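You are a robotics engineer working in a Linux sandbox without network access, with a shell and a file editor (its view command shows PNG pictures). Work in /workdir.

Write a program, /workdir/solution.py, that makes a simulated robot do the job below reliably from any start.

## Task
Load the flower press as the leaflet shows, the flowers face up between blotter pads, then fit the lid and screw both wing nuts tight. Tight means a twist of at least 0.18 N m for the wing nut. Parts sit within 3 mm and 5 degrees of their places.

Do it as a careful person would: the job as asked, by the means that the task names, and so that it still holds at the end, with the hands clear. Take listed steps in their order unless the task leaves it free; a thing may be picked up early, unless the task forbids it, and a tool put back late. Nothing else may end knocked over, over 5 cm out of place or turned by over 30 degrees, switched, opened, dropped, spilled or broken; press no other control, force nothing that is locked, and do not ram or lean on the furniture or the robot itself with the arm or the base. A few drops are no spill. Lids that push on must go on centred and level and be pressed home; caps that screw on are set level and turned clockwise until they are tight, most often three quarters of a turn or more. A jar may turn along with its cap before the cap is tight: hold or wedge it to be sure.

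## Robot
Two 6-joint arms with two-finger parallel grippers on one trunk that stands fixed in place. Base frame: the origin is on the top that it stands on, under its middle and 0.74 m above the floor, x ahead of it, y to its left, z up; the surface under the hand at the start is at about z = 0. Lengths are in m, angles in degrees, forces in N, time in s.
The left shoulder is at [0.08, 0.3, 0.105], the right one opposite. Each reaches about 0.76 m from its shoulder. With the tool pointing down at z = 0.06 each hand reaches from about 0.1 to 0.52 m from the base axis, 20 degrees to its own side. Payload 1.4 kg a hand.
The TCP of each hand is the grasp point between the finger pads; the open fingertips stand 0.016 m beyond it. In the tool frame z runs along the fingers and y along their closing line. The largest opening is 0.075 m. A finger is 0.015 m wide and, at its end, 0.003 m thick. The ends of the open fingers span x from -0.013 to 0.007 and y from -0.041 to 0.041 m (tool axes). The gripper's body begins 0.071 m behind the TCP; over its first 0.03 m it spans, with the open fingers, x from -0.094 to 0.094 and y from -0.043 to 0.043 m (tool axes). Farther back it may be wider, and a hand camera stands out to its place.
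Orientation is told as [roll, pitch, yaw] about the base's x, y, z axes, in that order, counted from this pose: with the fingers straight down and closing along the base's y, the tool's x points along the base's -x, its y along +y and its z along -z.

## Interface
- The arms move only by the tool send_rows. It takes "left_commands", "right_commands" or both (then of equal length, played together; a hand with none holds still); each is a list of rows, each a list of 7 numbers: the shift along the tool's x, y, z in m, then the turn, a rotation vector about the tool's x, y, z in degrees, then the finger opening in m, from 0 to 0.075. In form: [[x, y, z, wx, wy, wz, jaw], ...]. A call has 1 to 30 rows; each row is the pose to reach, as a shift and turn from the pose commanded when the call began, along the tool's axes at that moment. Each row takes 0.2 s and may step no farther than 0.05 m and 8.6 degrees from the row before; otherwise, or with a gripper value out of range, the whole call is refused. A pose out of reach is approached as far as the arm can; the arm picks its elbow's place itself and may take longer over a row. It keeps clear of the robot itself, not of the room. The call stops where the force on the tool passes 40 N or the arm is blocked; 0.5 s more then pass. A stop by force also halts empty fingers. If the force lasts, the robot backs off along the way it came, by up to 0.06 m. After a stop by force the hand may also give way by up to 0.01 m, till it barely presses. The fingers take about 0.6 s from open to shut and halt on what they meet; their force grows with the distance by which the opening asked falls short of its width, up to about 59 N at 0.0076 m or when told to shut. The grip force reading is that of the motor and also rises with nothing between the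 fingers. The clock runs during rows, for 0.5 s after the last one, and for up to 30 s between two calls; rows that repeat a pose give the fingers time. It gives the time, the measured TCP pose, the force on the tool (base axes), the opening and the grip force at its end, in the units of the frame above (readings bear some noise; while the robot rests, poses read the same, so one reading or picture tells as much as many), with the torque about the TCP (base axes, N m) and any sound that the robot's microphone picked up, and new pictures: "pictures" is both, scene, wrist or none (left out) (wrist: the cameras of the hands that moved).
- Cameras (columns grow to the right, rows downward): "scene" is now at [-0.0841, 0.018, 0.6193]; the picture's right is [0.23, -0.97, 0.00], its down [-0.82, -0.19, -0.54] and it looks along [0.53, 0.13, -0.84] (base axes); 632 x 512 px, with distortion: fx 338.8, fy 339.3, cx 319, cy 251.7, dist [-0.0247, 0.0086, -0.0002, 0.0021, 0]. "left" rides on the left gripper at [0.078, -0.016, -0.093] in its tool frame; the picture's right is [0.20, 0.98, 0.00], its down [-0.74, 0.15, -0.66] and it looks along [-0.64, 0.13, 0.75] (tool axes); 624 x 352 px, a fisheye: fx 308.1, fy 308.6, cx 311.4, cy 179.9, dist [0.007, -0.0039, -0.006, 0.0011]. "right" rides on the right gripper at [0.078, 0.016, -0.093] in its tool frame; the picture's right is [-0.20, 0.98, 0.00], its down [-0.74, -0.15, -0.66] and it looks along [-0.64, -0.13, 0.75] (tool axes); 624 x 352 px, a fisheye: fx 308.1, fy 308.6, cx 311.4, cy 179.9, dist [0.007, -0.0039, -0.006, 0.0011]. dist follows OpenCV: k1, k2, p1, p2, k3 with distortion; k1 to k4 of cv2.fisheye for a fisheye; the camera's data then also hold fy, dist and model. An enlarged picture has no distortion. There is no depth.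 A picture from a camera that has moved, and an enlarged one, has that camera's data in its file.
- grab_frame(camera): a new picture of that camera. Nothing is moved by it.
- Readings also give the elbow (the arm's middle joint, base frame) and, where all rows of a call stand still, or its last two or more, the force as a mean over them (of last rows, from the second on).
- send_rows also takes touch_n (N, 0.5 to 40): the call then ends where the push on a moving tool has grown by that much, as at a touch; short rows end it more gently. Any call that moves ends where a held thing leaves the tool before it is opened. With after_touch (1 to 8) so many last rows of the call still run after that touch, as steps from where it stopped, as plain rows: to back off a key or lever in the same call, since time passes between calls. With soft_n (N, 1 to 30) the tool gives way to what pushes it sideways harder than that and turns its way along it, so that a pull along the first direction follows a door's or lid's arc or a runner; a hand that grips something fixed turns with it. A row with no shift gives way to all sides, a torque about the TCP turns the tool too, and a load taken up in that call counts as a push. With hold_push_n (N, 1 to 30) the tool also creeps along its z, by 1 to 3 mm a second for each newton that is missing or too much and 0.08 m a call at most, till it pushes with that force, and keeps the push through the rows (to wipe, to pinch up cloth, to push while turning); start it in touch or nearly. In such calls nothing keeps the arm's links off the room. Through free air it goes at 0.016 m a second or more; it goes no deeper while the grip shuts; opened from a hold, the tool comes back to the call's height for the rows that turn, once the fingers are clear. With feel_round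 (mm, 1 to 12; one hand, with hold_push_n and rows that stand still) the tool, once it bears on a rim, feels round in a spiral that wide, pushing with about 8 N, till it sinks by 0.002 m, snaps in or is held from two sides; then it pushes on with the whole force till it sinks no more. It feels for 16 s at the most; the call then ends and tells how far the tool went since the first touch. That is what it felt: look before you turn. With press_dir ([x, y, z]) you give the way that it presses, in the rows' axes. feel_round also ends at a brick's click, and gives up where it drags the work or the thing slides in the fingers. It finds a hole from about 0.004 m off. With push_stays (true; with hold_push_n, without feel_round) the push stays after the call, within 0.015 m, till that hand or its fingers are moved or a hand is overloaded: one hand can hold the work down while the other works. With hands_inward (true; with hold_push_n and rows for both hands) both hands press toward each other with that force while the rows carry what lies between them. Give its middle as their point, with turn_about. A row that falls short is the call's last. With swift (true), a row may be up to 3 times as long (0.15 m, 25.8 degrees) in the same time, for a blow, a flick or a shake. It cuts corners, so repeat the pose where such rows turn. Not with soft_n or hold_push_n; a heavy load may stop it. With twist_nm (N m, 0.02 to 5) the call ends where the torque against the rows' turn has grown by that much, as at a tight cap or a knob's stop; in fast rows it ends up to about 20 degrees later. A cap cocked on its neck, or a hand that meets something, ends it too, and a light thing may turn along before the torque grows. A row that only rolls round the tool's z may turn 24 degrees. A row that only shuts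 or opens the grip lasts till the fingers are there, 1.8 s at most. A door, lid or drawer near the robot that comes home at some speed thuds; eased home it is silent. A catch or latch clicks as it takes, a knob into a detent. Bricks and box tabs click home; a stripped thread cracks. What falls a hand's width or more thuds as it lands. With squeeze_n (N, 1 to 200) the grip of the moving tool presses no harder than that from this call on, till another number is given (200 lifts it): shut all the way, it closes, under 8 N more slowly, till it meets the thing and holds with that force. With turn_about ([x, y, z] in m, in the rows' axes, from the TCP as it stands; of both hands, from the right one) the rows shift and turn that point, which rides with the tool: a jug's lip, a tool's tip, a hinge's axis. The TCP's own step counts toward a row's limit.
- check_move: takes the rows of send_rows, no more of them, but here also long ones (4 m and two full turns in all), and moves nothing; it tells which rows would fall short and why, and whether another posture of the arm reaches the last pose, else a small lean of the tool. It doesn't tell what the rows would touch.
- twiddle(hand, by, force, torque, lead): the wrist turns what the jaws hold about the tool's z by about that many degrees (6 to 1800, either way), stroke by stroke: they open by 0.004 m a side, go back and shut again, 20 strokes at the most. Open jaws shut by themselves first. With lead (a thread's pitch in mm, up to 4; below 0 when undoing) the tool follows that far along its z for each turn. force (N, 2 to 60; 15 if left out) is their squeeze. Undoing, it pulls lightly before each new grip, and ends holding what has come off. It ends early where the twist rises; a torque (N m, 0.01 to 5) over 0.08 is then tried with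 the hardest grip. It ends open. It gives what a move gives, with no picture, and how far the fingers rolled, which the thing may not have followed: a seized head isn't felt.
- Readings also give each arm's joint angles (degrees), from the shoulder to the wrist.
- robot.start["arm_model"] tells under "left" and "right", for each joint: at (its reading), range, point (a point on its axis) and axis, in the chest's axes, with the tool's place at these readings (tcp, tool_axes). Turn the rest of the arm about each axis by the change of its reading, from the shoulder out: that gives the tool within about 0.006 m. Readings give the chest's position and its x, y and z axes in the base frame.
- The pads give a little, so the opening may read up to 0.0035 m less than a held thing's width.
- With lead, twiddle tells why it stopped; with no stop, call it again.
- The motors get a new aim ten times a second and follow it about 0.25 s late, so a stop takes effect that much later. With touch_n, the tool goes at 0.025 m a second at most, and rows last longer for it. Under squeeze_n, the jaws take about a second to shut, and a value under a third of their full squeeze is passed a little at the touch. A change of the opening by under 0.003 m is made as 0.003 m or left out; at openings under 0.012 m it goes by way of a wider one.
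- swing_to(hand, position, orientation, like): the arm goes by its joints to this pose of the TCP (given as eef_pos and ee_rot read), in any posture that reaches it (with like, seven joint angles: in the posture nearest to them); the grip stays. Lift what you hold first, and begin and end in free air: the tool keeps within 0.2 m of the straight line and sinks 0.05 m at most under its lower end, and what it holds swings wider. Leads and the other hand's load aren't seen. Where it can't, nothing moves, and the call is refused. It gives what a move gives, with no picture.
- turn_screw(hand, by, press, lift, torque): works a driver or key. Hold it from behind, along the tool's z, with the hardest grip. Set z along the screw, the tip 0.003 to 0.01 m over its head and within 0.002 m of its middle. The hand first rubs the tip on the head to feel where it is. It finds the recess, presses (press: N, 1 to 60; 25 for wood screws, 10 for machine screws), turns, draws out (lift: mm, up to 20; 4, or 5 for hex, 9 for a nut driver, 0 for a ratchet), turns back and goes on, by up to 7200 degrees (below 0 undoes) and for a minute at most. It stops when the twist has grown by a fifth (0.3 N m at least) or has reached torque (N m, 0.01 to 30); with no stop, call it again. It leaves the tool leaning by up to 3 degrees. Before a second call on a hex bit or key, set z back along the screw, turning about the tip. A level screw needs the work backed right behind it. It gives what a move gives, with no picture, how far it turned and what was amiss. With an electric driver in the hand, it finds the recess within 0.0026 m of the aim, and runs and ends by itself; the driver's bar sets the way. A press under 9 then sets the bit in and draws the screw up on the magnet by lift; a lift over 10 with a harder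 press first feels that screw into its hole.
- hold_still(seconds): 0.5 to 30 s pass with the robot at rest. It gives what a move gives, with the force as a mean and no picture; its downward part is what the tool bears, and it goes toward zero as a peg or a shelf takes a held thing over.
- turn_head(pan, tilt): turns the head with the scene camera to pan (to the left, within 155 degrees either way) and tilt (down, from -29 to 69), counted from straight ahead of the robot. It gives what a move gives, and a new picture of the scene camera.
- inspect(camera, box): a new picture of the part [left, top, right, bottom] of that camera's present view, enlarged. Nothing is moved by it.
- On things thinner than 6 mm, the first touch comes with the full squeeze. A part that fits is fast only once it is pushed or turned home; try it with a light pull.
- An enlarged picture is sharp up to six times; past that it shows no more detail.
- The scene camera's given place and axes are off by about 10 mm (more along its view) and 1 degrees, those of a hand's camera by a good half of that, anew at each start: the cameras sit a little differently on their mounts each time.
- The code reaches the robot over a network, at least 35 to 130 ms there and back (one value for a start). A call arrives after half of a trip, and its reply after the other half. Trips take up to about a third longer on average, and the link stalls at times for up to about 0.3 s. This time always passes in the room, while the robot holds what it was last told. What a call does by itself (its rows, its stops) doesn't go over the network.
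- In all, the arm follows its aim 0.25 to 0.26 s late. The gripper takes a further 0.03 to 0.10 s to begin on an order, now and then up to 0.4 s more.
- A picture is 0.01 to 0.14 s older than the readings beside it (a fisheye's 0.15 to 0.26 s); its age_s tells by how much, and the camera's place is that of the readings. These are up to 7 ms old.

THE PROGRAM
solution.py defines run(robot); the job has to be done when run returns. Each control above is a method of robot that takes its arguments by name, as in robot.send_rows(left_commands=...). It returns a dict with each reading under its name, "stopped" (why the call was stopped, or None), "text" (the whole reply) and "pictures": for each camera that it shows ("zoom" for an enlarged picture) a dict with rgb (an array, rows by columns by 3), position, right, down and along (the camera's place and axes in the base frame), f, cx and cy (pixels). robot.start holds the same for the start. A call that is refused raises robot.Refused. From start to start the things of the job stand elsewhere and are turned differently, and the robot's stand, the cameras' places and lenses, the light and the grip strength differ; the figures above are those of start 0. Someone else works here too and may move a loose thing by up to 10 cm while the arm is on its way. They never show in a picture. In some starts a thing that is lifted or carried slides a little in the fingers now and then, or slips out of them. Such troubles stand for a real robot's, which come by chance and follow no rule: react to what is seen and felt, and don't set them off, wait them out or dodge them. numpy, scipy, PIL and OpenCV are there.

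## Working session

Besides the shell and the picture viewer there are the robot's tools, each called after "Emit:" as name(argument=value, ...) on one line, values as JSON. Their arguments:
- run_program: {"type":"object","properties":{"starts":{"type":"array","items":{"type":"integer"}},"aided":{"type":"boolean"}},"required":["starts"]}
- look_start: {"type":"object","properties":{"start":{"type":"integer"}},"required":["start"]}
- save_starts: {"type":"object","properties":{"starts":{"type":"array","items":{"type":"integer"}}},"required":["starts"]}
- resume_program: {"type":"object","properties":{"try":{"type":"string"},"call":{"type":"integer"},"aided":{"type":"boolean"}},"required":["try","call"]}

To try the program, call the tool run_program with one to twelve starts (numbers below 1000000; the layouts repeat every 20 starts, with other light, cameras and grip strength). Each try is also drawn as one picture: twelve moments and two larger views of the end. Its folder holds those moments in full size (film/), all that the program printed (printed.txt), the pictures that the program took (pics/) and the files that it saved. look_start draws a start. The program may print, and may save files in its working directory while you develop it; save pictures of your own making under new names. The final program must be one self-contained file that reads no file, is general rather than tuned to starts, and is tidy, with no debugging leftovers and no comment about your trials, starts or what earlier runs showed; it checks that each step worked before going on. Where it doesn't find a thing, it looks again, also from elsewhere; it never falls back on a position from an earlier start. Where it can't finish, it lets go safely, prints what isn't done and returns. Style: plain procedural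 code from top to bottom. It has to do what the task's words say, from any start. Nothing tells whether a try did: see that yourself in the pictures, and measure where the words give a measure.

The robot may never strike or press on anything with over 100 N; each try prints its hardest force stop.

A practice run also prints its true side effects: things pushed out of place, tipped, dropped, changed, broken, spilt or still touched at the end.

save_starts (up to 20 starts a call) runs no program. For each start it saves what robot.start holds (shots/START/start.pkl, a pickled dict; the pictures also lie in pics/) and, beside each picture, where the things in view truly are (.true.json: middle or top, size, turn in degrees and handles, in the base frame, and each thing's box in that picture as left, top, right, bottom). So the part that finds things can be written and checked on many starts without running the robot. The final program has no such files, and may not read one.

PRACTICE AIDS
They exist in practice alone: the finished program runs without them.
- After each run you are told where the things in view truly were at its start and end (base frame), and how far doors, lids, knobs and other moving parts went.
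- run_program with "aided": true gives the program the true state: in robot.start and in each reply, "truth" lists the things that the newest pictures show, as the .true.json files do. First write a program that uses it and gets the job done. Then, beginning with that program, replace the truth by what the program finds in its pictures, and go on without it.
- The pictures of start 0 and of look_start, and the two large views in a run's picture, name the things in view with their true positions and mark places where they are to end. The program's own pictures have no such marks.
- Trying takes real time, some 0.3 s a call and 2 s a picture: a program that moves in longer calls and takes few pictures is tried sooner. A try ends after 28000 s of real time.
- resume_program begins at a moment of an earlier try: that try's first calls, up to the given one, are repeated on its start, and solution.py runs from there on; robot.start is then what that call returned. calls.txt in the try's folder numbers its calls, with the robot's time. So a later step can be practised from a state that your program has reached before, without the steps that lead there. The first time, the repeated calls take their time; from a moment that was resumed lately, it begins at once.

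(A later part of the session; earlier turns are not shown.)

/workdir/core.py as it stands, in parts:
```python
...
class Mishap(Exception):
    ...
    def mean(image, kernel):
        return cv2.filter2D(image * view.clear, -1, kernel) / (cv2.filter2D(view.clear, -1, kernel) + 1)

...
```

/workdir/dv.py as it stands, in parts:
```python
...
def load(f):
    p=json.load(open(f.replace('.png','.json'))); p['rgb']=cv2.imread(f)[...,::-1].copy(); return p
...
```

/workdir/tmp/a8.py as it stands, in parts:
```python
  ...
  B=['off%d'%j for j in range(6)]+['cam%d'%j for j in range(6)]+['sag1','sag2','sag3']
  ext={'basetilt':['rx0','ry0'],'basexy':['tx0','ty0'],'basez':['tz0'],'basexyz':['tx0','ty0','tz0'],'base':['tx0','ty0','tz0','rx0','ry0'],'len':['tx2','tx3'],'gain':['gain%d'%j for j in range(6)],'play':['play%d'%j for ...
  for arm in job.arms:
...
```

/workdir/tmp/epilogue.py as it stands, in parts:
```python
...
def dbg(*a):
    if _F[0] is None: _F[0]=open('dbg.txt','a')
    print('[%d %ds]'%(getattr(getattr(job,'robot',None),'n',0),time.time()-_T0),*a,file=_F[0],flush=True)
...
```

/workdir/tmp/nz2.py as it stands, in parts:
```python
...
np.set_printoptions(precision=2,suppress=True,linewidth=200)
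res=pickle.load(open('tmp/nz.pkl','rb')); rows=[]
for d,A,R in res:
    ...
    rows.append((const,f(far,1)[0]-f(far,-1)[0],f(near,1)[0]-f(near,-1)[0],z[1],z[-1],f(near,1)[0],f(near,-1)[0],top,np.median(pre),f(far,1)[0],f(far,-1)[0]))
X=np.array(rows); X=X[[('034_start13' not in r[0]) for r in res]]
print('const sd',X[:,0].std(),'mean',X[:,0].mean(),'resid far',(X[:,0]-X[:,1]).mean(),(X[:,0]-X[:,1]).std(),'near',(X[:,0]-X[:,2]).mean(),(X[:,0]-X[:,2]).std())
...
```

```bash
cd /workdir; for s in 41 46 47 49; do echo == $s; grep -E "\] lid |SCREW" runs/040_start$s/dbg.txt | sed 's/^\[\([0-9]*\) [0-9]*s\]/\1/' | paste - - | cut -c1-110 | head -16; done; sed -n 1,158p src/40_edges.py
```

```text
== 41
428 lid 0.94 [-0.31 -0.92  1.    0.07  0.16 -0.1 ] slope -0.21	428 SCREW 1 89.8
484 lid 0.95 [-0.85 -0.78  0.97  0.03  0.16 -0.34] slope -0.09	484 SCREW -1 89.8
546 lid 0.94 [-0.47 -0.73  1.04  0.12  0.19 -0.32] slope -0.35	546 SCREW 1 89.4
560 lid 0.94 [-0.49 -0.76  0.93  0.09  0.15 -0.33] slope -0.25	560 SCREW -1 89.1
571 lid 0.94 [-0.53 -0.95  1.37  0.32  0.14 -0.31] slope -0.91	571 SCREW 1 88.9
582 lid 0.93 [-0.48 -0.96  1.25  0.22  0.12 -0.22] slope -0.62	582 SCREW -1 88.6
594 lid 0.94 [-0.43 -0.99  1.28  0.3   0.12 -0.3 ] slope -0.85	594 SCREW 1 88.4
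605 lid 0.94 [-0.51 -0.65  1.6   0.23  0.11 -0.45] slope -0.65	605 SCREW -1 88.1
616 lid 0.94 [-0.53 -0.76  1.31  0.33  0.11 -0.38] slope -0.93	616 SCREW 1 87.9
629 lid 0.94 [-0.43 -0.84  1.32  0.29  0.15 -0.31] slope -0.83	629 SCREW -1 87.6
642 lid 0.94 [-0.47 -0.9   1.24  0.29  0.16 -0.32] slope -0.82	642 SCREW -1 87.1
655 lid 0.94 [-0.41 -0.83  1.42  0.28  0.09 -0.47] slope -0.79	655 SCREW -1 86.6
672 lid 0.94 [-0.43 -0.59  1.5  -0.07  0.09  0.52] slope 0.21	672 SCREW 1 87.4
687 lid 0.94 [-0.44 -0.59  1.42 -0.15  0.1   0.53] slope 0.45	687 SCREW 1 86.9
700 lid 0.94 [-1.16 -0.5   1.21 -0.04  0.08 -0.16] slope 0.13	700 SCREW -1 86.1
736 lid 0.95 [-1.45 -0.59  1.07 -0.23  0.14  0.11] slope 0.69	736 SCREW 1 86.4
== 46
433 lid 0.94 [ 0.86  0.51  0.59  0.02  0.08 -0.02] slope -0.14	433 SCREW 1 89.4
558 lid 0.96 [ 0.66  0.43  0.36  0.04  0.13 -0.11] slope -0.24	558 SCREW -1 89.4
637 lid 0.97 [-0.04  0.5   0.29  0.13  0.14 -0.25] slope -0.48	637 SCREW -1 89.0
648 lid 0.95 [ 0.01  0.4   0.79  0.34  0.21 -0.25] slope -1.12	648 SCREW 1 88.7
661 lid 0.95 [ 0.18  0.45  0.92  0.16  0.26 -0.2 ] slope -0.67	661 SCREW -1 88.5
672 lid 0.96 [ 0.09  0.31  1.01  0.24  0.27 -0.21] slope -0.91	672 SCREW 1 88.2
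685 lid 0.94 [ 0.19  0.44  0.79  0.15  0.21 -0.17] slope -0.59	685 SCREW -1 88.0
696 lid 0.96 [ 0.18  0.3   0.86  0.2   0.29 -0.21] slope -0.80	696 SCREW 1 87.7
711 lid 0.94 [ 0.16  0.39  0.95  0.15  0.18 -0.19] slope -0.56	711 SCREW -1 87.5
722 lid 0.94 [ 0.25  0.08  0.67  0.22  0.14 -0.19] slope -0.71	722 SCREW 1 87.2
735 lid 0.94 [ 0.79 -1.01  0.82  0.17  0.23 -0.17] slope -0.66	735 SCREW -1 87.0
748 lid 0.92 [ 0.01 -1.38  0.74 -0.28 -0.2   0.9 ] slope 0.95	748 SCREW 1 86.7
761 lid 0.93 [-1.29 -1.4   0.9  -0.11 -0.07 -0.15] slope 0.38	761 SCREW 1 86.2
774 lid 0.93 [-1.33 -1.45  0.88  0.05  0.11 -0.22] slope -0.23	774 SCREW -1 86.5
787 lid 0.95 [-1.53 -1.55  0.52 -0.13  0.17 -0.13] slope 0.21	787 SCREW 1 85.7
800 lid 0.94 [-1.4  -1.55  0.37 -0.    0.16 -0.18] slope -0.14	800 SCREW -1 86.0
== 47
497 lid 0.94 [0.15 1.13 0.45 0.06 0.07 0.26] slope -0.17	497 SCREW 1 89.2
550 lid 1.00 [-1.2   0.46  0.43  0.11  0.05 -0.63] slope -0.33	550 SCREW -1 89.2
619 lid 1.00 [-1.05  0.56  0.17  0.09  0.07 -0.65] slope -0.25	619 SCREW -1 88.7
632 lid 1.00 [-0.84  0.4   0.42  0.18  0.09 -0.63] slope -0.51	632 SCREW 1 88.5
647 lid 1.00 [-1.02  0.4   0.39  0.22  0.06 -0.65] slope -0.62	647 SCREW -1 88.2
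658 lid 1.00 [-0.83  0.4   0.3   0.23  0.11 -0.8 ] slope -0.66	658 SCREW 1 88.0
671 lid 1.00 [-0.77  0.26  0.25  0.22  0.07 -0.76] slope -0.63	671 SCREW -1 87.7
683 lid 1.00 [-1.39  0.21  0.27  0.29  0.04 -0.48] slope -0.82	683 SCREW 1 87.5
694 lid 0.99 [-1.24 -0.02  0.33  0.24 -0.03 -0.36] slope -0.70	694 SCREW -1 87.2
705 lid 1.00 [-1.2  -0.02  0.3   0.2   0.04 -0.45] slope -0.58	705 SCREW 1 87.0
720 lid 1.00 [-1.47  0.08  0.47  0.23  0.01 -0.49] slope -0.67	720 SCREW -1 86.7
735 lid 1.00 [-1.33  0.02  0.38  0.27  0.08 -0.49] slope -0.76	735 SCREW 1 86.5
750 lid 1.00 [-1.31 -0.12  0.39  0.19  0.01 -0.43] slope -0.54	750 SCREW -1 86.2
763 lid 0.99 [-1.21 -0.24  1.07 -0.26  0.04 -0.12] slope 0.74	763 SCREW 1 86.0
778 lid 1.00 [-1.66 -0.3   0.67 -0.05 -0.03 -0.4 ] slope 0.15	778 SCREW -1 85.7
791 lid 0.99 [-1.72 -0.72  0.37 -0.13 -0.08 -0.32] slope 0.38	791 SCREW 1 85.5
== 49
416 lid 0.96 [-1.15 -0.29  0.85 -0.07  0.03 -0.04] slope 0.19	416 SCREW 1 90.0
468 lid 0.97 [-0.71 -0.87  0.66 -0.08  0.03 -0.11] slope 0.22	468 SCREW -1 90.0
551 lid 0.94 [-1.19 -0.71  0.73 -0.04  0.05  0.37] slope 0.11	551 SCREW 1 89.5
564 lid 0.94 [-2.06  1.06  0.87 -0.07 -0.05 -0.08] slope 0.20	564 SCREW -1 89.5
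579 lid 0.95 [-1.85  0.91  0.7  -0.05  0.01 -0.1 ] slope 0.13	579 SCREW 1 89.0
590 lid 0.99 [-1.95  0.79  0.58 -0.04 -0.03 -0.06] slope 0.11	590 SCREW -1 89.0
601 lid 0.94 [-1.78  0.91  1.17 -0.16 -0.01 -0.07] slope 0.45	601 SCREW 1 88.5
614 lid 0.96 [-1.54  0.59  1.29 -0.12  0.03 -0.01] slope 0.34	614 SCREW -1 88.5
625 lid 0.96 [-1.54  0.55  1.02 -0.14  0.03 -0.12] slope 0.41	625 SCREW 1 88.0
638 lid 0.95 [-1.6   0.58  1.22 -0.18  0.   -0.07] slope 0.52	638 SCREW -1 88.0
651 lid 0.95 [-1.66  0.52  1.1  -0.23 -0.07 -0.14] slope 0.65	651 SCREW 1 87.5
666 lid 0.96 [-1.38  0.25  1.23 -0.22 -0.04 -0.03] slope 0.63	666 SCREW -1 87.5
702 lid 0.96 [-0.99  0.08  1.17 -0.13  0.05 -0.22] slope 0.39	702 SCREW 1 87.0
715 lid 0.97 [-1.   -0.    0.87 -0.14  0.04 -0.22] slope 0.40	715 SCREW -1 86.9
730 lid 0.96 [-0.98  0.11  1.16 -0.17  0.06 -0.27] slope 0.50	730 SCREW 1 86.5
745 lid 0.96 [-0.95 -0.19  0.98 -0.16 -0.08 -0.27] slope 0.45	745 SCREW -1 86.4
# ---------------------------------------------------------------- fitting known shapes to pictures

# An edge point holds: place, direction along the edge, direction across it, rounding and its look.
PALE_ENDS, DARK_LINE, RED_ENDS, LIGHT_ENDS = range(4)
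SEARCH = (14, 10, 6, 4, 2.5, 2)
WIDE_SEARCH = (24, 16, 10, 6, 4, 2.5, 2)


def straight(a, b, across, look, step=0.005, rounding=0.0):
    a, b = np.array(a, float), np.array(b, float)
    count = max(2, round(np.linalg.norm(b - a) / step))
    return np.array([[*a + (b - a) * (k + 0.5) / count, *unit(b - a), *across, rounding, look]
                     for k in range(count)])


def oval(centre, rx, ry, count, look, inward=False, yaw=0.0):
    angle = (np.arange(count) + 0.5) * 2 * np.pi / count
    cos, sin, zero = np.cos(angle), np.sin(angle), np.zeros(count)
    R = spin(yaw * UP).T
    return np.c_[np.c_[rx * cos, ry * sin, zero] @ R + centre, unit(np.c_[-rx * sin, ry * cos, zero]) @ R,
                 unit(np.c_[ry * cos, rx * sin, zero]) @ R * (-1 if inward else 1), zero, zero + look]


def placed(T, edges):
    R = T[:3, :3].T
    return np.c_[apply(T, edges[:, :3]), edges[:, 3:6] @ R, edges[:, 6:9] @ R, edges[:, 9:]]


def slab_edges(kind, camera, bolts_from=0.0, holes=True):
    """The edges of a slab, from the middle of its top, as a camera at this place sees them."""
    length, width, thick = SLAB[kind]
    inset, bevel = (0.0002, 0.0) if kind == "pad" else (0.0016, 0.0015)
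    parts = []
    for out, far, along, half in (((1, 0, 0), length, (0, 1, 0), width), ((0, 1, 0), width, (1, 0, 0), length)):
        for sign in (-1, 1):
            out_, along_ = sign * np.array(out, float), (half - 0.005) * np.array(along, float)
            near = kind != "pad" and camera @ out_ > far
            middle = (far - inset) * out_ - (thick - bevel if near else bevel) * UP
            parts.append(straight(middle - along_, middle + along_, out_, PALE_ENDS if kind == "pad" else RED_ENDS,
                                  0.006 if half > 0.05 else 0.003, bevel))
    if kind == "pad":
        parts += [oval((k * SPOT_PITCH, 0, 0), SPOT_R, SPOT_R, 28, DARK_LINE) for k in (-1, 0, 1)]
    if kind != "base" and holes:
        parts += [oval((k * BOLT_X, 0, -0.7 * bevel), HOLE_R, HOLE_R, 10, LIGHT_ENDS, True) for k in (-1, 1)]
    if kind == "lid":
        for x, size in ((-0.04, 0.008), (0.0, 0.012), (0.04, 0.008)):
            for yaw in np.arange(8) * 45 * DEG:
                centre = (x + size * np.cos(yaw), size * np.sin(yaw), 0)
                parts.append(oval(centre, 0.5 * size, 0.24 * size, 4, LIGHT_ENDS, True, yaw))
    if kind == "base":
        for x in (-BOLT_X, BOLT_X):
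            across = unit(np.cross(UP, camera - (x, 0, 0)))
            top = BOLT_TOP - RESTING_TOP["base"] - 0.002
            parts += [straight((x, 0, min(bolts_from + 0.003, top - 0.005)), (x, 0, top), side * across,
                               RED_ENDS, 0.005, -0.9 * BOLT_R) for side in (-1, 1)]
    return np.vstack(parts)


def outline_points(view, edges):
    """Where edges lie as seen from the camera: a rounded edge shows at its silhouette."""
    side = unit(np.cross(edges[:, 3:6], edges[:, :3] - view.T[:3, 3]))
    side *= np.sign((side * edges[:, 6:9]).sum(1))[:, None]
    return edges[:, :3] + edges[:, 9:10] * side, side


def find_edges(view, edges, search):
    """For each edge point, the pixel nearby at which the picture shows such an edge."""
    points, side = outline_points(view, edges)
    pixel = project(view, points)
    along = unit(project(view, points + 1e-4 * edges[:, 3:6]) - pixel)
    normal = along[:, ::-1] * [-1, 1]
    normal *= np.sign(((project(view, points + 1e-4 * side) - pixel) * normal).sum(1))[:, None]
    offsets = np.arange(-search - 4, search + 4.1, 0.5)
    grid = (pixel[:, None, None] + offsets[None, :, None, None] * normal[:, None, None]
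            + np.array([-1.2, 0, 1.2])[None, None, :, None] * along[:, None, None])
    look = edges[:, 10].astype(int)
    profile = np.choose(look[:, None], [sample(channel, grid, 1.0).mean(2)
                                        for channel in (view.rgb[..., 2], view.light, view.red, view.light)])
    brightness = np.where(look[:, None] == RED_ENDS, 1.0, gaussian_filter1d(profile, 4, axis=1))
    response = np.where(look[:, None] == DARK_LINE, gaussian_filter1d(profile, 2.0, axis=1, order=2, truncate=6),
                        -gaussian_filter1d(profile, 2.0, axis=1, order=1))
    strength = response / brightness / np.array([0.015, 0.002, 0.008, 0.015])[look][:, None]
    peak = (response > np.roll(response, 1, 1)) & (response >= np.roll(response, -1, 1)) & (np.abs(offsets) <= search)
    score = np.where(peak & (strength > 1), np.minimum(strength, 3 + 0.1 * strength), 0)
    score *= np.exp(-0.5 * (offsets / search) ** 2)
    rows, best = np.arange(len(edges)), score.argmax(1).clip(1, len(offsets) - 2)
    before, top, after = (response[rows, best + k] for k in (-1, 0, 1))
    shift = offsets[best] + 0.25 * np.clip((before - after) / np.minimum(before - 2 * top + after, -1e-9), -1, 1)
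    found = pixel + shift[:, None] * normal
    visible = sample(view.clear, pixel[:, None])[:, 0] > 0.99
    usable = visible & (score[rows, best] > 0) & (sample(view.clear, found[:, None])[:, 0] > 0.99)
    return points, found, normal, usable, visible


def fit_shape(view, T, edges, spread, searches):
    """Fits a shape's pose to the picture. Spread is how far the first guess may be off, as a twist."""
    guess, prior = T, np.diag(1 / np.asarray(spread, float) ** 2)
    for search in searches:
        points, found, normal, usable, visible = find_edges(view, placed(T, edges), search)
        if usable.sum() < 12:
            return Bag(T=guess, share=0.0, count=0, information=prior * 0)
        local = apply(inverse(T), points[usable])
        found, normal, scale = found[usable], normal[usable], max(0.5, search / 4)
        for _ in range(4):
            points = apply(T, local)
            pixel = project(view, points)
            miss = ((found - pixel) * normal).sum(1)
            slope = np.stack([((project(view, points + 1e-5 * axis) - pixel) * normal).sum(1) / 1e-5
                              for axis in np.eye(3)], 1)
            J = np.c_[slope, np.cross(points - T[:3, 3], slope)]
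            weight = 1 / (1 + (miss / scale) ** 2) / (2 * scale) ** 2
            information = J.T @ (weight[:, None] * J)
            T = nudged(T, np.linalg.solve(information + prior, J.T @ (weight * miss) + prior @ gap(guess, T)))
    count = int((np.abs(miss) < 1.0).sum())
    return Bag(T=T, share=count / visible.sum(), count=count, information=information)


def fit_slab(view, kind, T, spread, searches=SEARCH, **options):
    edges = slab_edges(kind, apply(inverse(T), view.T[:3, 3]), **options)
    return fit_shape(view, T, edges, spread, searches)


def search_slab(view, kind, T, spread, **options):
    """Fits a slab whose pose is only roughly known, from several first guesses if need be."""
    fits = [fit_slab(view, kind, T, spread, WIDE_SEARCH, **options)]
    for along, across, turn in ((0, 5, 4), (0, -5, -4), (0, 5, -4), (0, -5, 4), (8, 0, 0), (-8, 0, 0),
                                (0, 11, 0), (0, -11, 0)):
        if fits[-1].share > 0.8:
            break
        fits.append(fit_slab(view, kind, T @ level(along / 1000, across / 1000, 0, turn * DEG), spread, **options))
    return max(fits, key=lambda fit: fit.share)


def slab_candidates(view, kind, centre, half_x, half_y, z, count, yaws=np.arange(0, 180, 4) * DEG):
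    """The poses at which a slab's colour and size fit the picture best."""
    cell = 0.003
    length, width, thick = SLAB[kind]
    grid = ground_grid(centre, half_x + 0.12, half_y + 0.12, z - (0 if kind == "pad" else thick / 2), cell)
    pixels = project(view, grid)
    evidence = (2 * sample(likeness(view, kind), pixels) - 1) * sample(view.clear, pixels)
    offsets = ground_grid((0, 0), 0.126, 0.126, 0, cell)
    scores = []
    for yaw in yaws:
        local = np.abs(offsets @ spin(yaw * UP))
        beyond = np.maximum(local[..., 0] - length, local[..., 1] - width - (0 if kind == "pad" else 0.004))
        inside, rim, ring = beyond < 0, (beyond < 0) & (beyond > -0.01), (beyond > 0) & (beyond < 0.01)
        kernel = 0.25 * inside / inside.sum() + 0.25 * rim / rim.sum() - 0.5 * ring / ring.sum()
        scores.append(cv2.filter2D(evidence, -1, kernel.astype(np.float32), borderType=cv2.BORDER_CONSTANT))
    best, turn = np.max(scores, 0), np.argmax(scores, 0)
    best[(np.abs(grid[..., :2] - centre[:2]) > (half_x, half_y)).any(-1)] = -1
    poses = []
    while len(poses) < count and best.max() > 0.15:
        at = np.unravel_index(best.argmax(), best.shape)
        poses.append(level(*grid[at][:2], z, yaws[turn[at]]))
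        best[np.linalg.norm(grid - grid[at], axis=-1) < 0.045] = -1
    return poses
```

```bash
cd /workdir; cat > tmp/fo9.py <<'E'
import pickle,sys,glob,numpy as np
d='runs/'+sys.argv[1]; a,b_=int(sys.argv[2]),int(sys.argv[3])
L=pickle.load(open(d+'/log.pkl','rb')); last=None
for e in L:
    if not a<=e[0]<=b_: continue
    t=e[3].get('truth') if isinstance(e[3],dict) else None
    if not t: continue
    t=t['things'] if isinstance(t,dict) else t
    def f(n,key): return ' '.join('%d'%round(x['centre'][2]*1000)+('/%d'%x['tilt'] if x.get('tilt') else '') for x in sorted([x for x in t if n in x['name'] and x['centre'][2]>.02],key=lambda x:x['centre'][key]))
    s='P '+f('pad',2)+' L '+f('lid',2)+' Y '+f('chrys',1)+' A '+f('aster',1)+' D '+f('daisy',1)
    if s!=last and s.count(' ')==18: print(e[0],e[1][:4],len(e[2].get('left_commands',[])),s,'N',f('nut',1), e[2].get('left_commands',[[0]*7])[-1][-1]); last=s
E
python3 tmp/fo9.py 040_start46 425 750 | tail -32;  python3 tmp/fo9.py 040_start41 425 690 | tail -30; python3 - <<'E'
import pickle
L=pickle.load(open('/workdir/runs/040_start46/log.pkl','rb'))
for e in L:
    if e[0]==730:
        t=e[3]['truth']; t=t['things'] if isinstance(t,dict) else t
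        for x in t:
            if 'daisy' in x['name'] or 'nut' in x['name'] or 'lid' in x['name']: print(x)
E
```

```text
425 send 8 P 27 42 57 72 L 92 Y 34 34 34 A 49 49 49 D 64 64 64 N  0.0
427 send 6 P 27 42 57 72 L 81 Y 34 34 34 A 49 49 49 D 64 64 64 N  0.0
428 send 2 P 27 42 57 71 L 80 Y 34 34 34 A 49 49 49 D 64 64 64 N  0.07
601 send 7 P 27/1 42/1 57/1 72/1 L 81/1 Y 35/1 35/1 35/1 A 50/1 50/1 50/1 D 64/1 64/1 64/1 N 101/1 0.0
603 send 30 P 27 42 57 71 L 80 Y 34 34 34 A 49 49 49 D 64 64 64 N 100 0.0
644 send 30 P 27 42 57 72 L 81 Y 34 35 34 A 49 49 49 D 64 64 64 N 97 0.0
645 send 2 P 27 42 57 72 L 81 Y 34 34 34 A 49 49 49 D 64 64 64 N 97 0.06
668 send 29 P 27 42 57 72 L 81 Y 35 35 35 A 49 49 50 D 64 64 65 N 97 0.0
669 send 2 P 27 42 57 72 L 81 Y 34 34 34 A 49 49 49 D 64 64 64 N 97 0.06
681 send 29 P 27 42 57 72 L 81 Y 34 35 34 A 49 49 49 D 64 64 64 N 97 0.0
682 send 2 P 27 42 57 72 L 81 Y 34 34 34 A 49 49 49 D 64 64 64 N 97 0.06
692 send 30 P 27 42 57 72 L 81 Y 35 35 35 A 49 49 50 D 64 64 65 N 96 0.0
693 send 2 P 27 42 57 72 L 81 Y 34 34 34 A 49 49 49 D 64 64 64 N 96 0.06
718 send 30 P 27 42 57 72 L 81 Y 34 35 35 A 49 49 49 D 64 64 64 N 96 0.0
719 send 2 P 27 42 57 72 L 81 Y 34 34 34 A 49 49 49 D 64 64 64 N 96 0.06
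743 send 30 P 27 42 57 72 L 81 Y 34 34 34 A 50 49 49 D 65 64 64 N 95 0.0
744 send 9 P 27 42 57 72 L 81 Y 35 35 34 A 50 49 49 D 65 64 64 N 95 0.0
425 send 12 P 27 42 57 71 L 80 Y 34 34 34 A 49 49 49 D 64 64 64 N  0.075
502 send 7 P 27 42 57 72 L 81 Y 35 35 35 A 49 49 49 D 64 64 64 N 99 0.0
504 send 30 P 27 42 57 71 L 80 Y 34 34 34 A 49 49 49 D 64 64 64 N 99 0.0
567 send 29 P 27 42 57 72 L 81 Y 34 34 35 A 49 49 50 D 64 64 64 N 98 0.0
568 send 2 P 27 42 57 72 L 81 Y 34 34 34 A 49 49 49 D 64 64 64 N 98 0.06
612 send 29 P 27 42 57 72 L 81 Y 35 35 35 A 49 49 50 D 64 64 64 N 97 0.0
613 send 2 P 27 42 57 72 L 81 Y 34 34 34 A 49 49 49 D 64 64 64 N 97 0.06
638 send 9 P 27 42 57 72 L 81 Y 34 34 35 A 49 49 49 D 64 64 64 N 97 0.0
639 send 2 P 27 42 57 72 L 81 Y 34 34 34 A 49 49 49 D 64 64 64 N 97 0.06
668 send 9 P 27 42 57 72 L 81 Y 35 34 34 A 49 49 49 D 64 64 64 N 97 0.0
681 send 2 P 27 42 57 72 L 81 Y 34 34 34 A 49 49 49 D 64 64 64 N 97 0.0
684 send 2 P 27 42 57 72 L 81 Y 35 34 34 A 49 49 49 D 64 64 64 N 96 0.06
{'name': 'pink daisy head', 'centre': [0.353, 0.187, 0.064], 'size': [0.038, 0.038, 0.009], 'yaw': -100.0, 'tilt': 0, 'foot_top_z': [0.06, 0.069]}
{'name': 'pink daisy head', 'centre': [0.368, 0.14, 0.064], 'size': [0.038, 0.038, 0.009], 'yaw': 43.0, 'tilt': 0, 'foot_top_z': [0.06, 0.069]}
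{'name': 'pink daisy head', 'centre': [0.383, 0.093, 0.064], 'size': [0.038, 0.038, 0.009], 'yaw': -93.0, 'tilt': 0, 'foot_top_z': [0.06, 0.069]}
{'name': 'press lid', 'centre': [0.368, 0.142, 0.081], 'size': [0.21, 0.058, 0.012], 'yaw': 108.0, 'tilt': 0, 'foot_top_z': [0.075, 0.087]}
{'name': 'wing nut', 'centre': [0.342, 0.222, 0.096], 'size': [0.034, 0.015, 0.018], 'yaw': 97.0, 'tilt': 0, 'foot_top_z': [0.087, 0.105]}
```

```bash
cd /workdir; cat > tmp/ls.py <<'E'
import sys,glob,re,numpy as np
for a in sys.argv[1:]:
  for d in sorted(glob.glob('runs/%s*'%a)):
    out=[]; side=''
    for l in open(d+'/dbg.txt'):
        m=re.search(r'\] lid \S+ \[(.*)\] slope (\S+)',l)
        if m:
            z=float(m.group(1).split()[2]); s=float(m.group(2)); out.append('%s%.1f/%.1f'%(side,z-s/2,z+s/2))
        m=re.search(r'SCREW (\S+) (\S+)',l)
        if m: side='+' if m.group(1)=='1' else '-'; side+='%.0f:'%((float(m.group(2))%10)*10)
    if out: print(d[5:8],d[-2:],' '.join(out[:14]))
E
python3 tmp/ls.py 040 035
```

```text
040 40 1.2/0.9 +97:0.8/0.6 -97:0.9/0.8 +94:0.8/0.7 -90:1.2/1.5 +89:1.2/1.3 -85:1.5/1.7 +84:1.1/1.1 -80:1.2/1.4 +79:0.9/1.4 -75:1.1/1.5 +74:1.2/1.4 -70:1.1/1.3 +69:1.2/1.3
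040 41 1.1/0.9 +98:1.0/0.9 -98:1.2/0.9 +94:1.1/0.8 -91:1.8/0.9 +89:1.6/0.9 -86:1.7/0.9 +84:1.9/1.3 -81:1.8/0.8 +79:1.7/0.9 -76:1.6/0.8 -71:1.8/1.0 -66:1.4/1.6 +74:1.2/1.6
040 42 0.7/0.7 +92:0.4/0.6 -92:1.2/0.9 +88:1.2/0.9 -88:1.1/0.7 +83:1.1/1.0 -83:1.3/0.9 +78:1.2/1.2 -78:1.2/0.8 +73:0.9/0.8 -73:1.0/0.8 +68:1.0/0.6 -68:1.0/1.6 +63:0.9/0.9
040 43 0.6/0.4 +93:0.4/0.5 -93:0.5/0.2 -89:0.9/1.0 +87:1.1/1.0 -84:1.1/1.1 +82:1.0/0.9 -79:0.9/0.8 +77:0.9/0.8 -74:0.9/0.9 +72:0.9/1.1 -69:1.2/1.1 +67:1.3/0.8 -65:0.7/0.6
040 45 0.6/0.7 +98:0.6/0.4 -98:0.8/0.8 -94:0.7/0.6 +92:0.5/0.8 -89:1.2/0.9 +87:1.3/1.1 -84:1.1/0.7 +82:1.2/1.2 -79:1.2/0.8 +77:1.1/1.0 -74:1.2/0.8 +72:1.2/1.0 -69:1.3/1.2
040 46 0.7/0.5 +94:0.5/0.2 -94:0.5/0.0 -90:1.4/0.2 +87:1.3/0.6 -85:1.5/0.6 +82:1.1/0.5 -80:1.3/0.5 +77:1.2/0.7 -75:1.0/0.3 +72:1.1/0.5 -70:0.3/1.2 +67:0.7/1.1 +62:1.0/0.8
040 47 0.5/0.4 +92:0.6/0.3 -92:0.3/0.0 -87:0.7/0.2 +85:0.7/0.1 -82:0.6/-0.0 +80:0.6/-0.1 -77:0.7/-0.1 +75:0.7/-0.0 -72:0.6/0.0 +70:0.8/0.1 -67:0.8/0.0 +65:0.7/0.1 -62:0.7/1.4
040 48 0.7/1.5 +2:0.8/1.6 -2:0.8/1.8 +96:0.9/1.8 -95:0.8/1.5 +91:1.3/2.1 -90:1.2/1.9 +86:1.4/2.3 -85:1.5/2.1 +81:1.5/2.2 -80:1.4/1.9 +76:1.3/2.3 -74:1.3/2.0 +71:2.2/1.8
040 49 0.8/0.9 +0:0.6/0.8 -0:0.7/0.8 +95:0.8/1.0 -95:0.6/0.8 +90:0.5/0.6 -90:0.9/1.4 +85:1.1/1.5 -85:0.8/1.2 +80:1.0/1.5 -80:0.8/1.4 +75:0.9/1.5 -75:1.0/1.4 +70:0.7/1.1
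040 50 0.4/0.4 +91:0.8/0.5 -91:0.8/0.8 -86:0.7/0.5 +85:1.2/0.5 -81:1.3/0.4 +80:2.0/-0.1 -76:1.7/-0.0 -71:1.0/-0.0 +75:1.0/-0.5 -66:0.8/-0.3 +70:1.0/0.0
040 51 1.3/1.3 +2:1.2/1.2 -2:1.2/1.1 -98:1.1/1.2 +96:1.1/1.2 -93:1.6/1.4 +91:1.9/1.9 -88:1.8/1.8 +86:1.8/1.6 -83:1.8/1.5 +81:1.7/1.4 -78:1.5/1.1 +76:1.6/1.3 -72:1.4/1.3
035 20 1.2/0.9 +0:1.2/0.9 -0:1.2/1.0 -94:1.5/1.2 +93:1.6/1.2 -89:1.5/0.9 +88:1.7/1.3 -84:1.6/1.1 +83:1.8/1.4 -79:1.8/1.1 +78:1.6/1.0 -74:1.9/1.6 +73:2.0/1.7 -69:1.3/1.6
035 21 0.8/0.9 +97:1.5/1.0 -97:1.6/1.4 -94:1.4/1.1 +91:1.4/1.0 -89:1.7/1.1 +86:1.5/1.1 -84:1.6/1.1 +81:1.5/1.0 -79:1.6/1.1 +76:1.5/1.1 -74:1.6/1.1 +71:2.1/0.5 -69:1.4/0.2
035 22 0.5/0.8 +97:0.6/0.6 -97:0.5/0.7 +92:0.7/0.9 -91:0.8/0.9 +87:0.8/0.9 -86:1.3/1.1 +82:1.1/1.0 -81:1.0/0.9 +77:1.3/1.2 -76:1.1/1.1 +72:1.2/0.9 -72:1.3/1.1 +65:1.4/1.1
035 24 1.1/0.9 +95:1.5/1.3 -95:1.2/0.8 -90:1.2/1.2 +88:1.4/1.2 -85:1.5/1.2 +83:1.3/0.9 -80:1.4/1.1 +78:1.5/1.3 -75:1.4/1.1 +73:1.8/1.2 -70:1.8/1.3 +70:2.0/0.3 -65:1.6/0.6
035 25 0.5/0.5 +94:0.7/0.5 -94:0.7/0.6 +90:1.1/0.9 -88:1.2/0.9 +85:1.1/0.7 -83:1.4/1.1 +80:1.2/1.2 -78:1.1/0.8 +75:1.3/1.0 -73:1.3/1.0 +70:1.6/0.6 -68:1.3/0.7 +65:1.5/0.5
035 27 1.2/1.2 +0:1.0/1.2 -0:1.0/1.2 +93:0.9/1.0 -92:0.7/0.9 +88:1.1/1.0 -87:1.3/1.4 +83:1.0/1.0 -82:1.6/1.5 +78:1.4/1.5 -77:1.5/1.5 +72:1.7/1.7 -71:1.5/1.2 +67:1.4/1.3
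035 28 0.4/0.3 +94:0.7/1.0 -94:0.7/0.6 -89:0.7/0.9 +89:0.6/0.8 -84:0.5/0.6 +84:0.6/0.6 -79:0.4/0.6 +79:1.4/0.5 -75:1.5/0.3 -70:1.2/0.3 -65:0.7/0.4 +74:0.7/0.0 -58:0.3/0.1
035 29 0.3/0.5 +92:0.5/0.5 -92:0.6/1.1 +89:0.6/0.9 -84:0.8/1.0 +84:0.7/0.9 -80:0.6/0.9 +79:0.9/1.1 -75:0.6/0.9 +74:0.6/0.9 -70:0.6/0.8 +69:0.7/1.2 -66:0.6/1.0 +64:0.4/0.7
035 32 0.6/0.3 +91:0.4/0.2 -91:0.5/0.4 +86:0.6/0.5 -85:0.9/0.8 +81:0.8/0.8 -80:0.9/0.8 +76:0.8/0.7 -75:0.7/0.7 +71:0.8/0.6 -70:1.0/0.9 +66:0.9/-0.1 -65:0.8/0.4 +61:1.0/0.2
035 33 0.5/0.1 +93:0.8/0.4 -93:1.3/0.9 +87:0.9/0.6 -86:1.0/0.4 +82:1.1/0.8 -81:0.8/0.5 +77:1.1/0.6 -76:1.1/0.6 +72:1.3/0.4 -71:1.8/0.7 -66:1.5/0.6 +67:1.2/-0.1 -61:0.7/-0.0
035 34 1.0/0.9 +2:1.0/0.8 -2:0.8/0.7 +96:1.1/1.0 -96:1.0/0.8 +92:1.2/0.8 -91:1.6/1.2 +87:1.6/1.2 -86:1.4/1.1 +82:1.3/1.1 -81:1.5/1.1 +77:1.5/1.3 -76:1.5/1.3 +72:1.6/1.4
035 37 0.9/0.2 +94:0.8/0.1 -94:1.5/0.0 +88:1.5/0.1 -87:1.6/0.2 +83:1.9/0.3 -82:1.5/0.1 +78:1.5/0.2 -77:1.5/0.1 +73:1.8/0.3 -72:1.7/0.5 +68:1.5/-0.0 -67:1.0/0.8 +63:1.1/0.2
```

```bash
cd /workdir; cat > tmp/nz3.py <<'E'
import pickle,re,numpy as np
np.set_printoptions(precision=2,suppress=True,linewidth=200)
res=pickle.load(open('tmp/nz.pkl','rb')); rows=[]
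for d,A,R in res:
    if '034_start13' in d: continue
    z={}; cs=[]
    for r in R:
        z[r['side']]=r['z']-(0.5 if r['free'][0]=='T' else 0.15)
        if len(z)==2 and r['after'] is not None: cs.append((r['after']-(z[1]-z[-1]),z[1],z[-1],r['after']))
    const=np.median([c[0] for c in cs[-5:-1]])
    S=[(float(m.group(1).split()[2]),float(m.group(2))) for m in (re.search(r'\] lid \S+ \[(.*)\] slope (\S+)',l) for l in open(d+'/dbg.txt')) if m]
    P=[[float(v) for v in m.group(1).split()] for m in (re.search(r'\] press \S+ \d+ \[(.*)\]',l) for l in open(d+'/dbg.txt')) if m][-len(S):]
    P=np.array(P); b0=np.mean([s[1] for s in S[:2]]); z0=np.mean([s[0] for s in S[:2]])
    B=A[A[:,2]>87.3]
    v=[np.median(B[B[:,1]==s,4]) for s in (1,-1)]
    az=lambda s:B[B[:,1]==s]
    b=np.median([c[3] for c in cs if 87.6<min(c[1:3]) and max(c[1:3])<88.7] or [np.nan])
    rows.append((const,v[0]-v[1],b0,b,z[1]-z[-1],np.median(P[:,3])*166*np.pi/180,np.mean(v),(z[1]+z[-1])/2,z0,R[0]['top'],np.median(P[:,2])))
X=np.array(rows); X=X[~np.isnan(X).any(1)]; print(len(X))
names='const dvis b0 b dzend basetilt vmean zend z0 top basez'.split()
def reg(y,cols):
    A=np.c_[np.ones(len(X)),X[:,[names.index(c) for c in cols]]]; co=np.linalg.lstsq(A,y,rcond=None)[0]; r=y-A@co
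    print(cols,co,'sd %.2f max %.2f'%(r.std()*np.sqrt(len(X)/(len(X)-A.shape[1])),np.abs(r).max()))
for c in ([],['dvis'],['dvis','b0'],['dvis','b'],['dvis','b0','basetilt']): reg(X[:,0],c)
print('gap diff at equal est'); 
for c in ([],['dvis'],['dvis','b'],['dvis','b0','b']): reg(X[:,0]-X[:,3],c)
print('final slope',(X[:,0]+X[:,4]).mean(),(X[:,0]+X[:,4]).std(),'b0',X[:,2].mean(),X[:,2].std(),'b',X[:,3].mean(),X[:,3].std())
print('zend'); 
for c in ([],['vmean'],['vmean','z0'],['vmean','top'],['vmean','basez']): reg(X[:,7],c)
print('dzend')
for c in ([],['dvis']): reg(X[:,4],c)
E
python3 tmp/nz3.py; ls runs/040_start46/views | sed -n '120,150p' | tr '\n' ' '
```

```text
24
[] [-0.37] sd 0.74 max 1.55
['dvis'] [0.21 1.07] sd 0.44 max 1.05
['dvis', 'b0'] [0.23 1.04 0.4 ] sd 0.44 max 0.95
['dvis', 'b'] [0.25 1.04 0.18] sd 0.44 max 1.01
['dvis', 'b0', 'basetilt'] [0.49 1.02 0.45 1.77] sd 0.44 max 0.97
gap diff at equal est
[] [-0.08] sd 0.75 max 1.56
['dvis'] [0.41 0.9 ] sd 0.57 max 0.98
['dvis', 'b'] [ 0.25  1.04 -0.82] sd 0.44 max 1.01
['dvis', 'b0', 'b'] [ 0.23  1.04  0.42 -1.01] sd 0.45 max 0.95
final slope -0.16104166666666672 0.5520718159176005 b0 -0.08166666666666668 0.2716986177529964 b -0.29250000000000004 0.44620856483637034
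zend
[] [85.51] sd 0.49 max 1.21
['vmean'] [86.23 -0.54] sd 0.43 max 0.82
['vmean', 'z0'] [86.05 -0.7   0.51] sd 0.41 max 0.67
['vmean', 'top'] [65.83 -0.64  0.24] sd 0.43 max 0.72
['vmean', 'basez'] [86.18 -0.55  0.34] sd 0.44 max 0.72
dzend
[] [0.21] sd 0.56 max 1.19
['dvis'] [ 0.01 -0.37] sd 0.54 max 1.13
0517_120_nut.pkl 0519_121_nut.pkl 0524_122_nut.pkl 0526_123_nut.pkl 0528_124_nut.pkl 0533_125_nut.pkl 0535_126_nut.pkl 0537_127_nut.pkl 0542_128_nut.pkl 0544_129_nut.pkl 0550_130_nut.pkl 0552_131_nut.pkl 0558_132_press.pkl 0559_133_survey.pkl 0561_134_nut.pkl 0561_135_nut.pkl 0567_136_nut.pkl 0578_137_nut.pkl 0584_138_nut.pkl 0607_139_nut.pkl 0613_140_nut.pkl 0619_141_nut.pkl 0625_142_nut.pkl 0631_143_nut.pkl 0637_144_press.pkl 0639_145_nut.pkl 0642_146_nut.pkl 0648_147_press.pkl 0650_148_nut.pkl 0653_149_nut.pkl 0655_150_nut.pkl 
```

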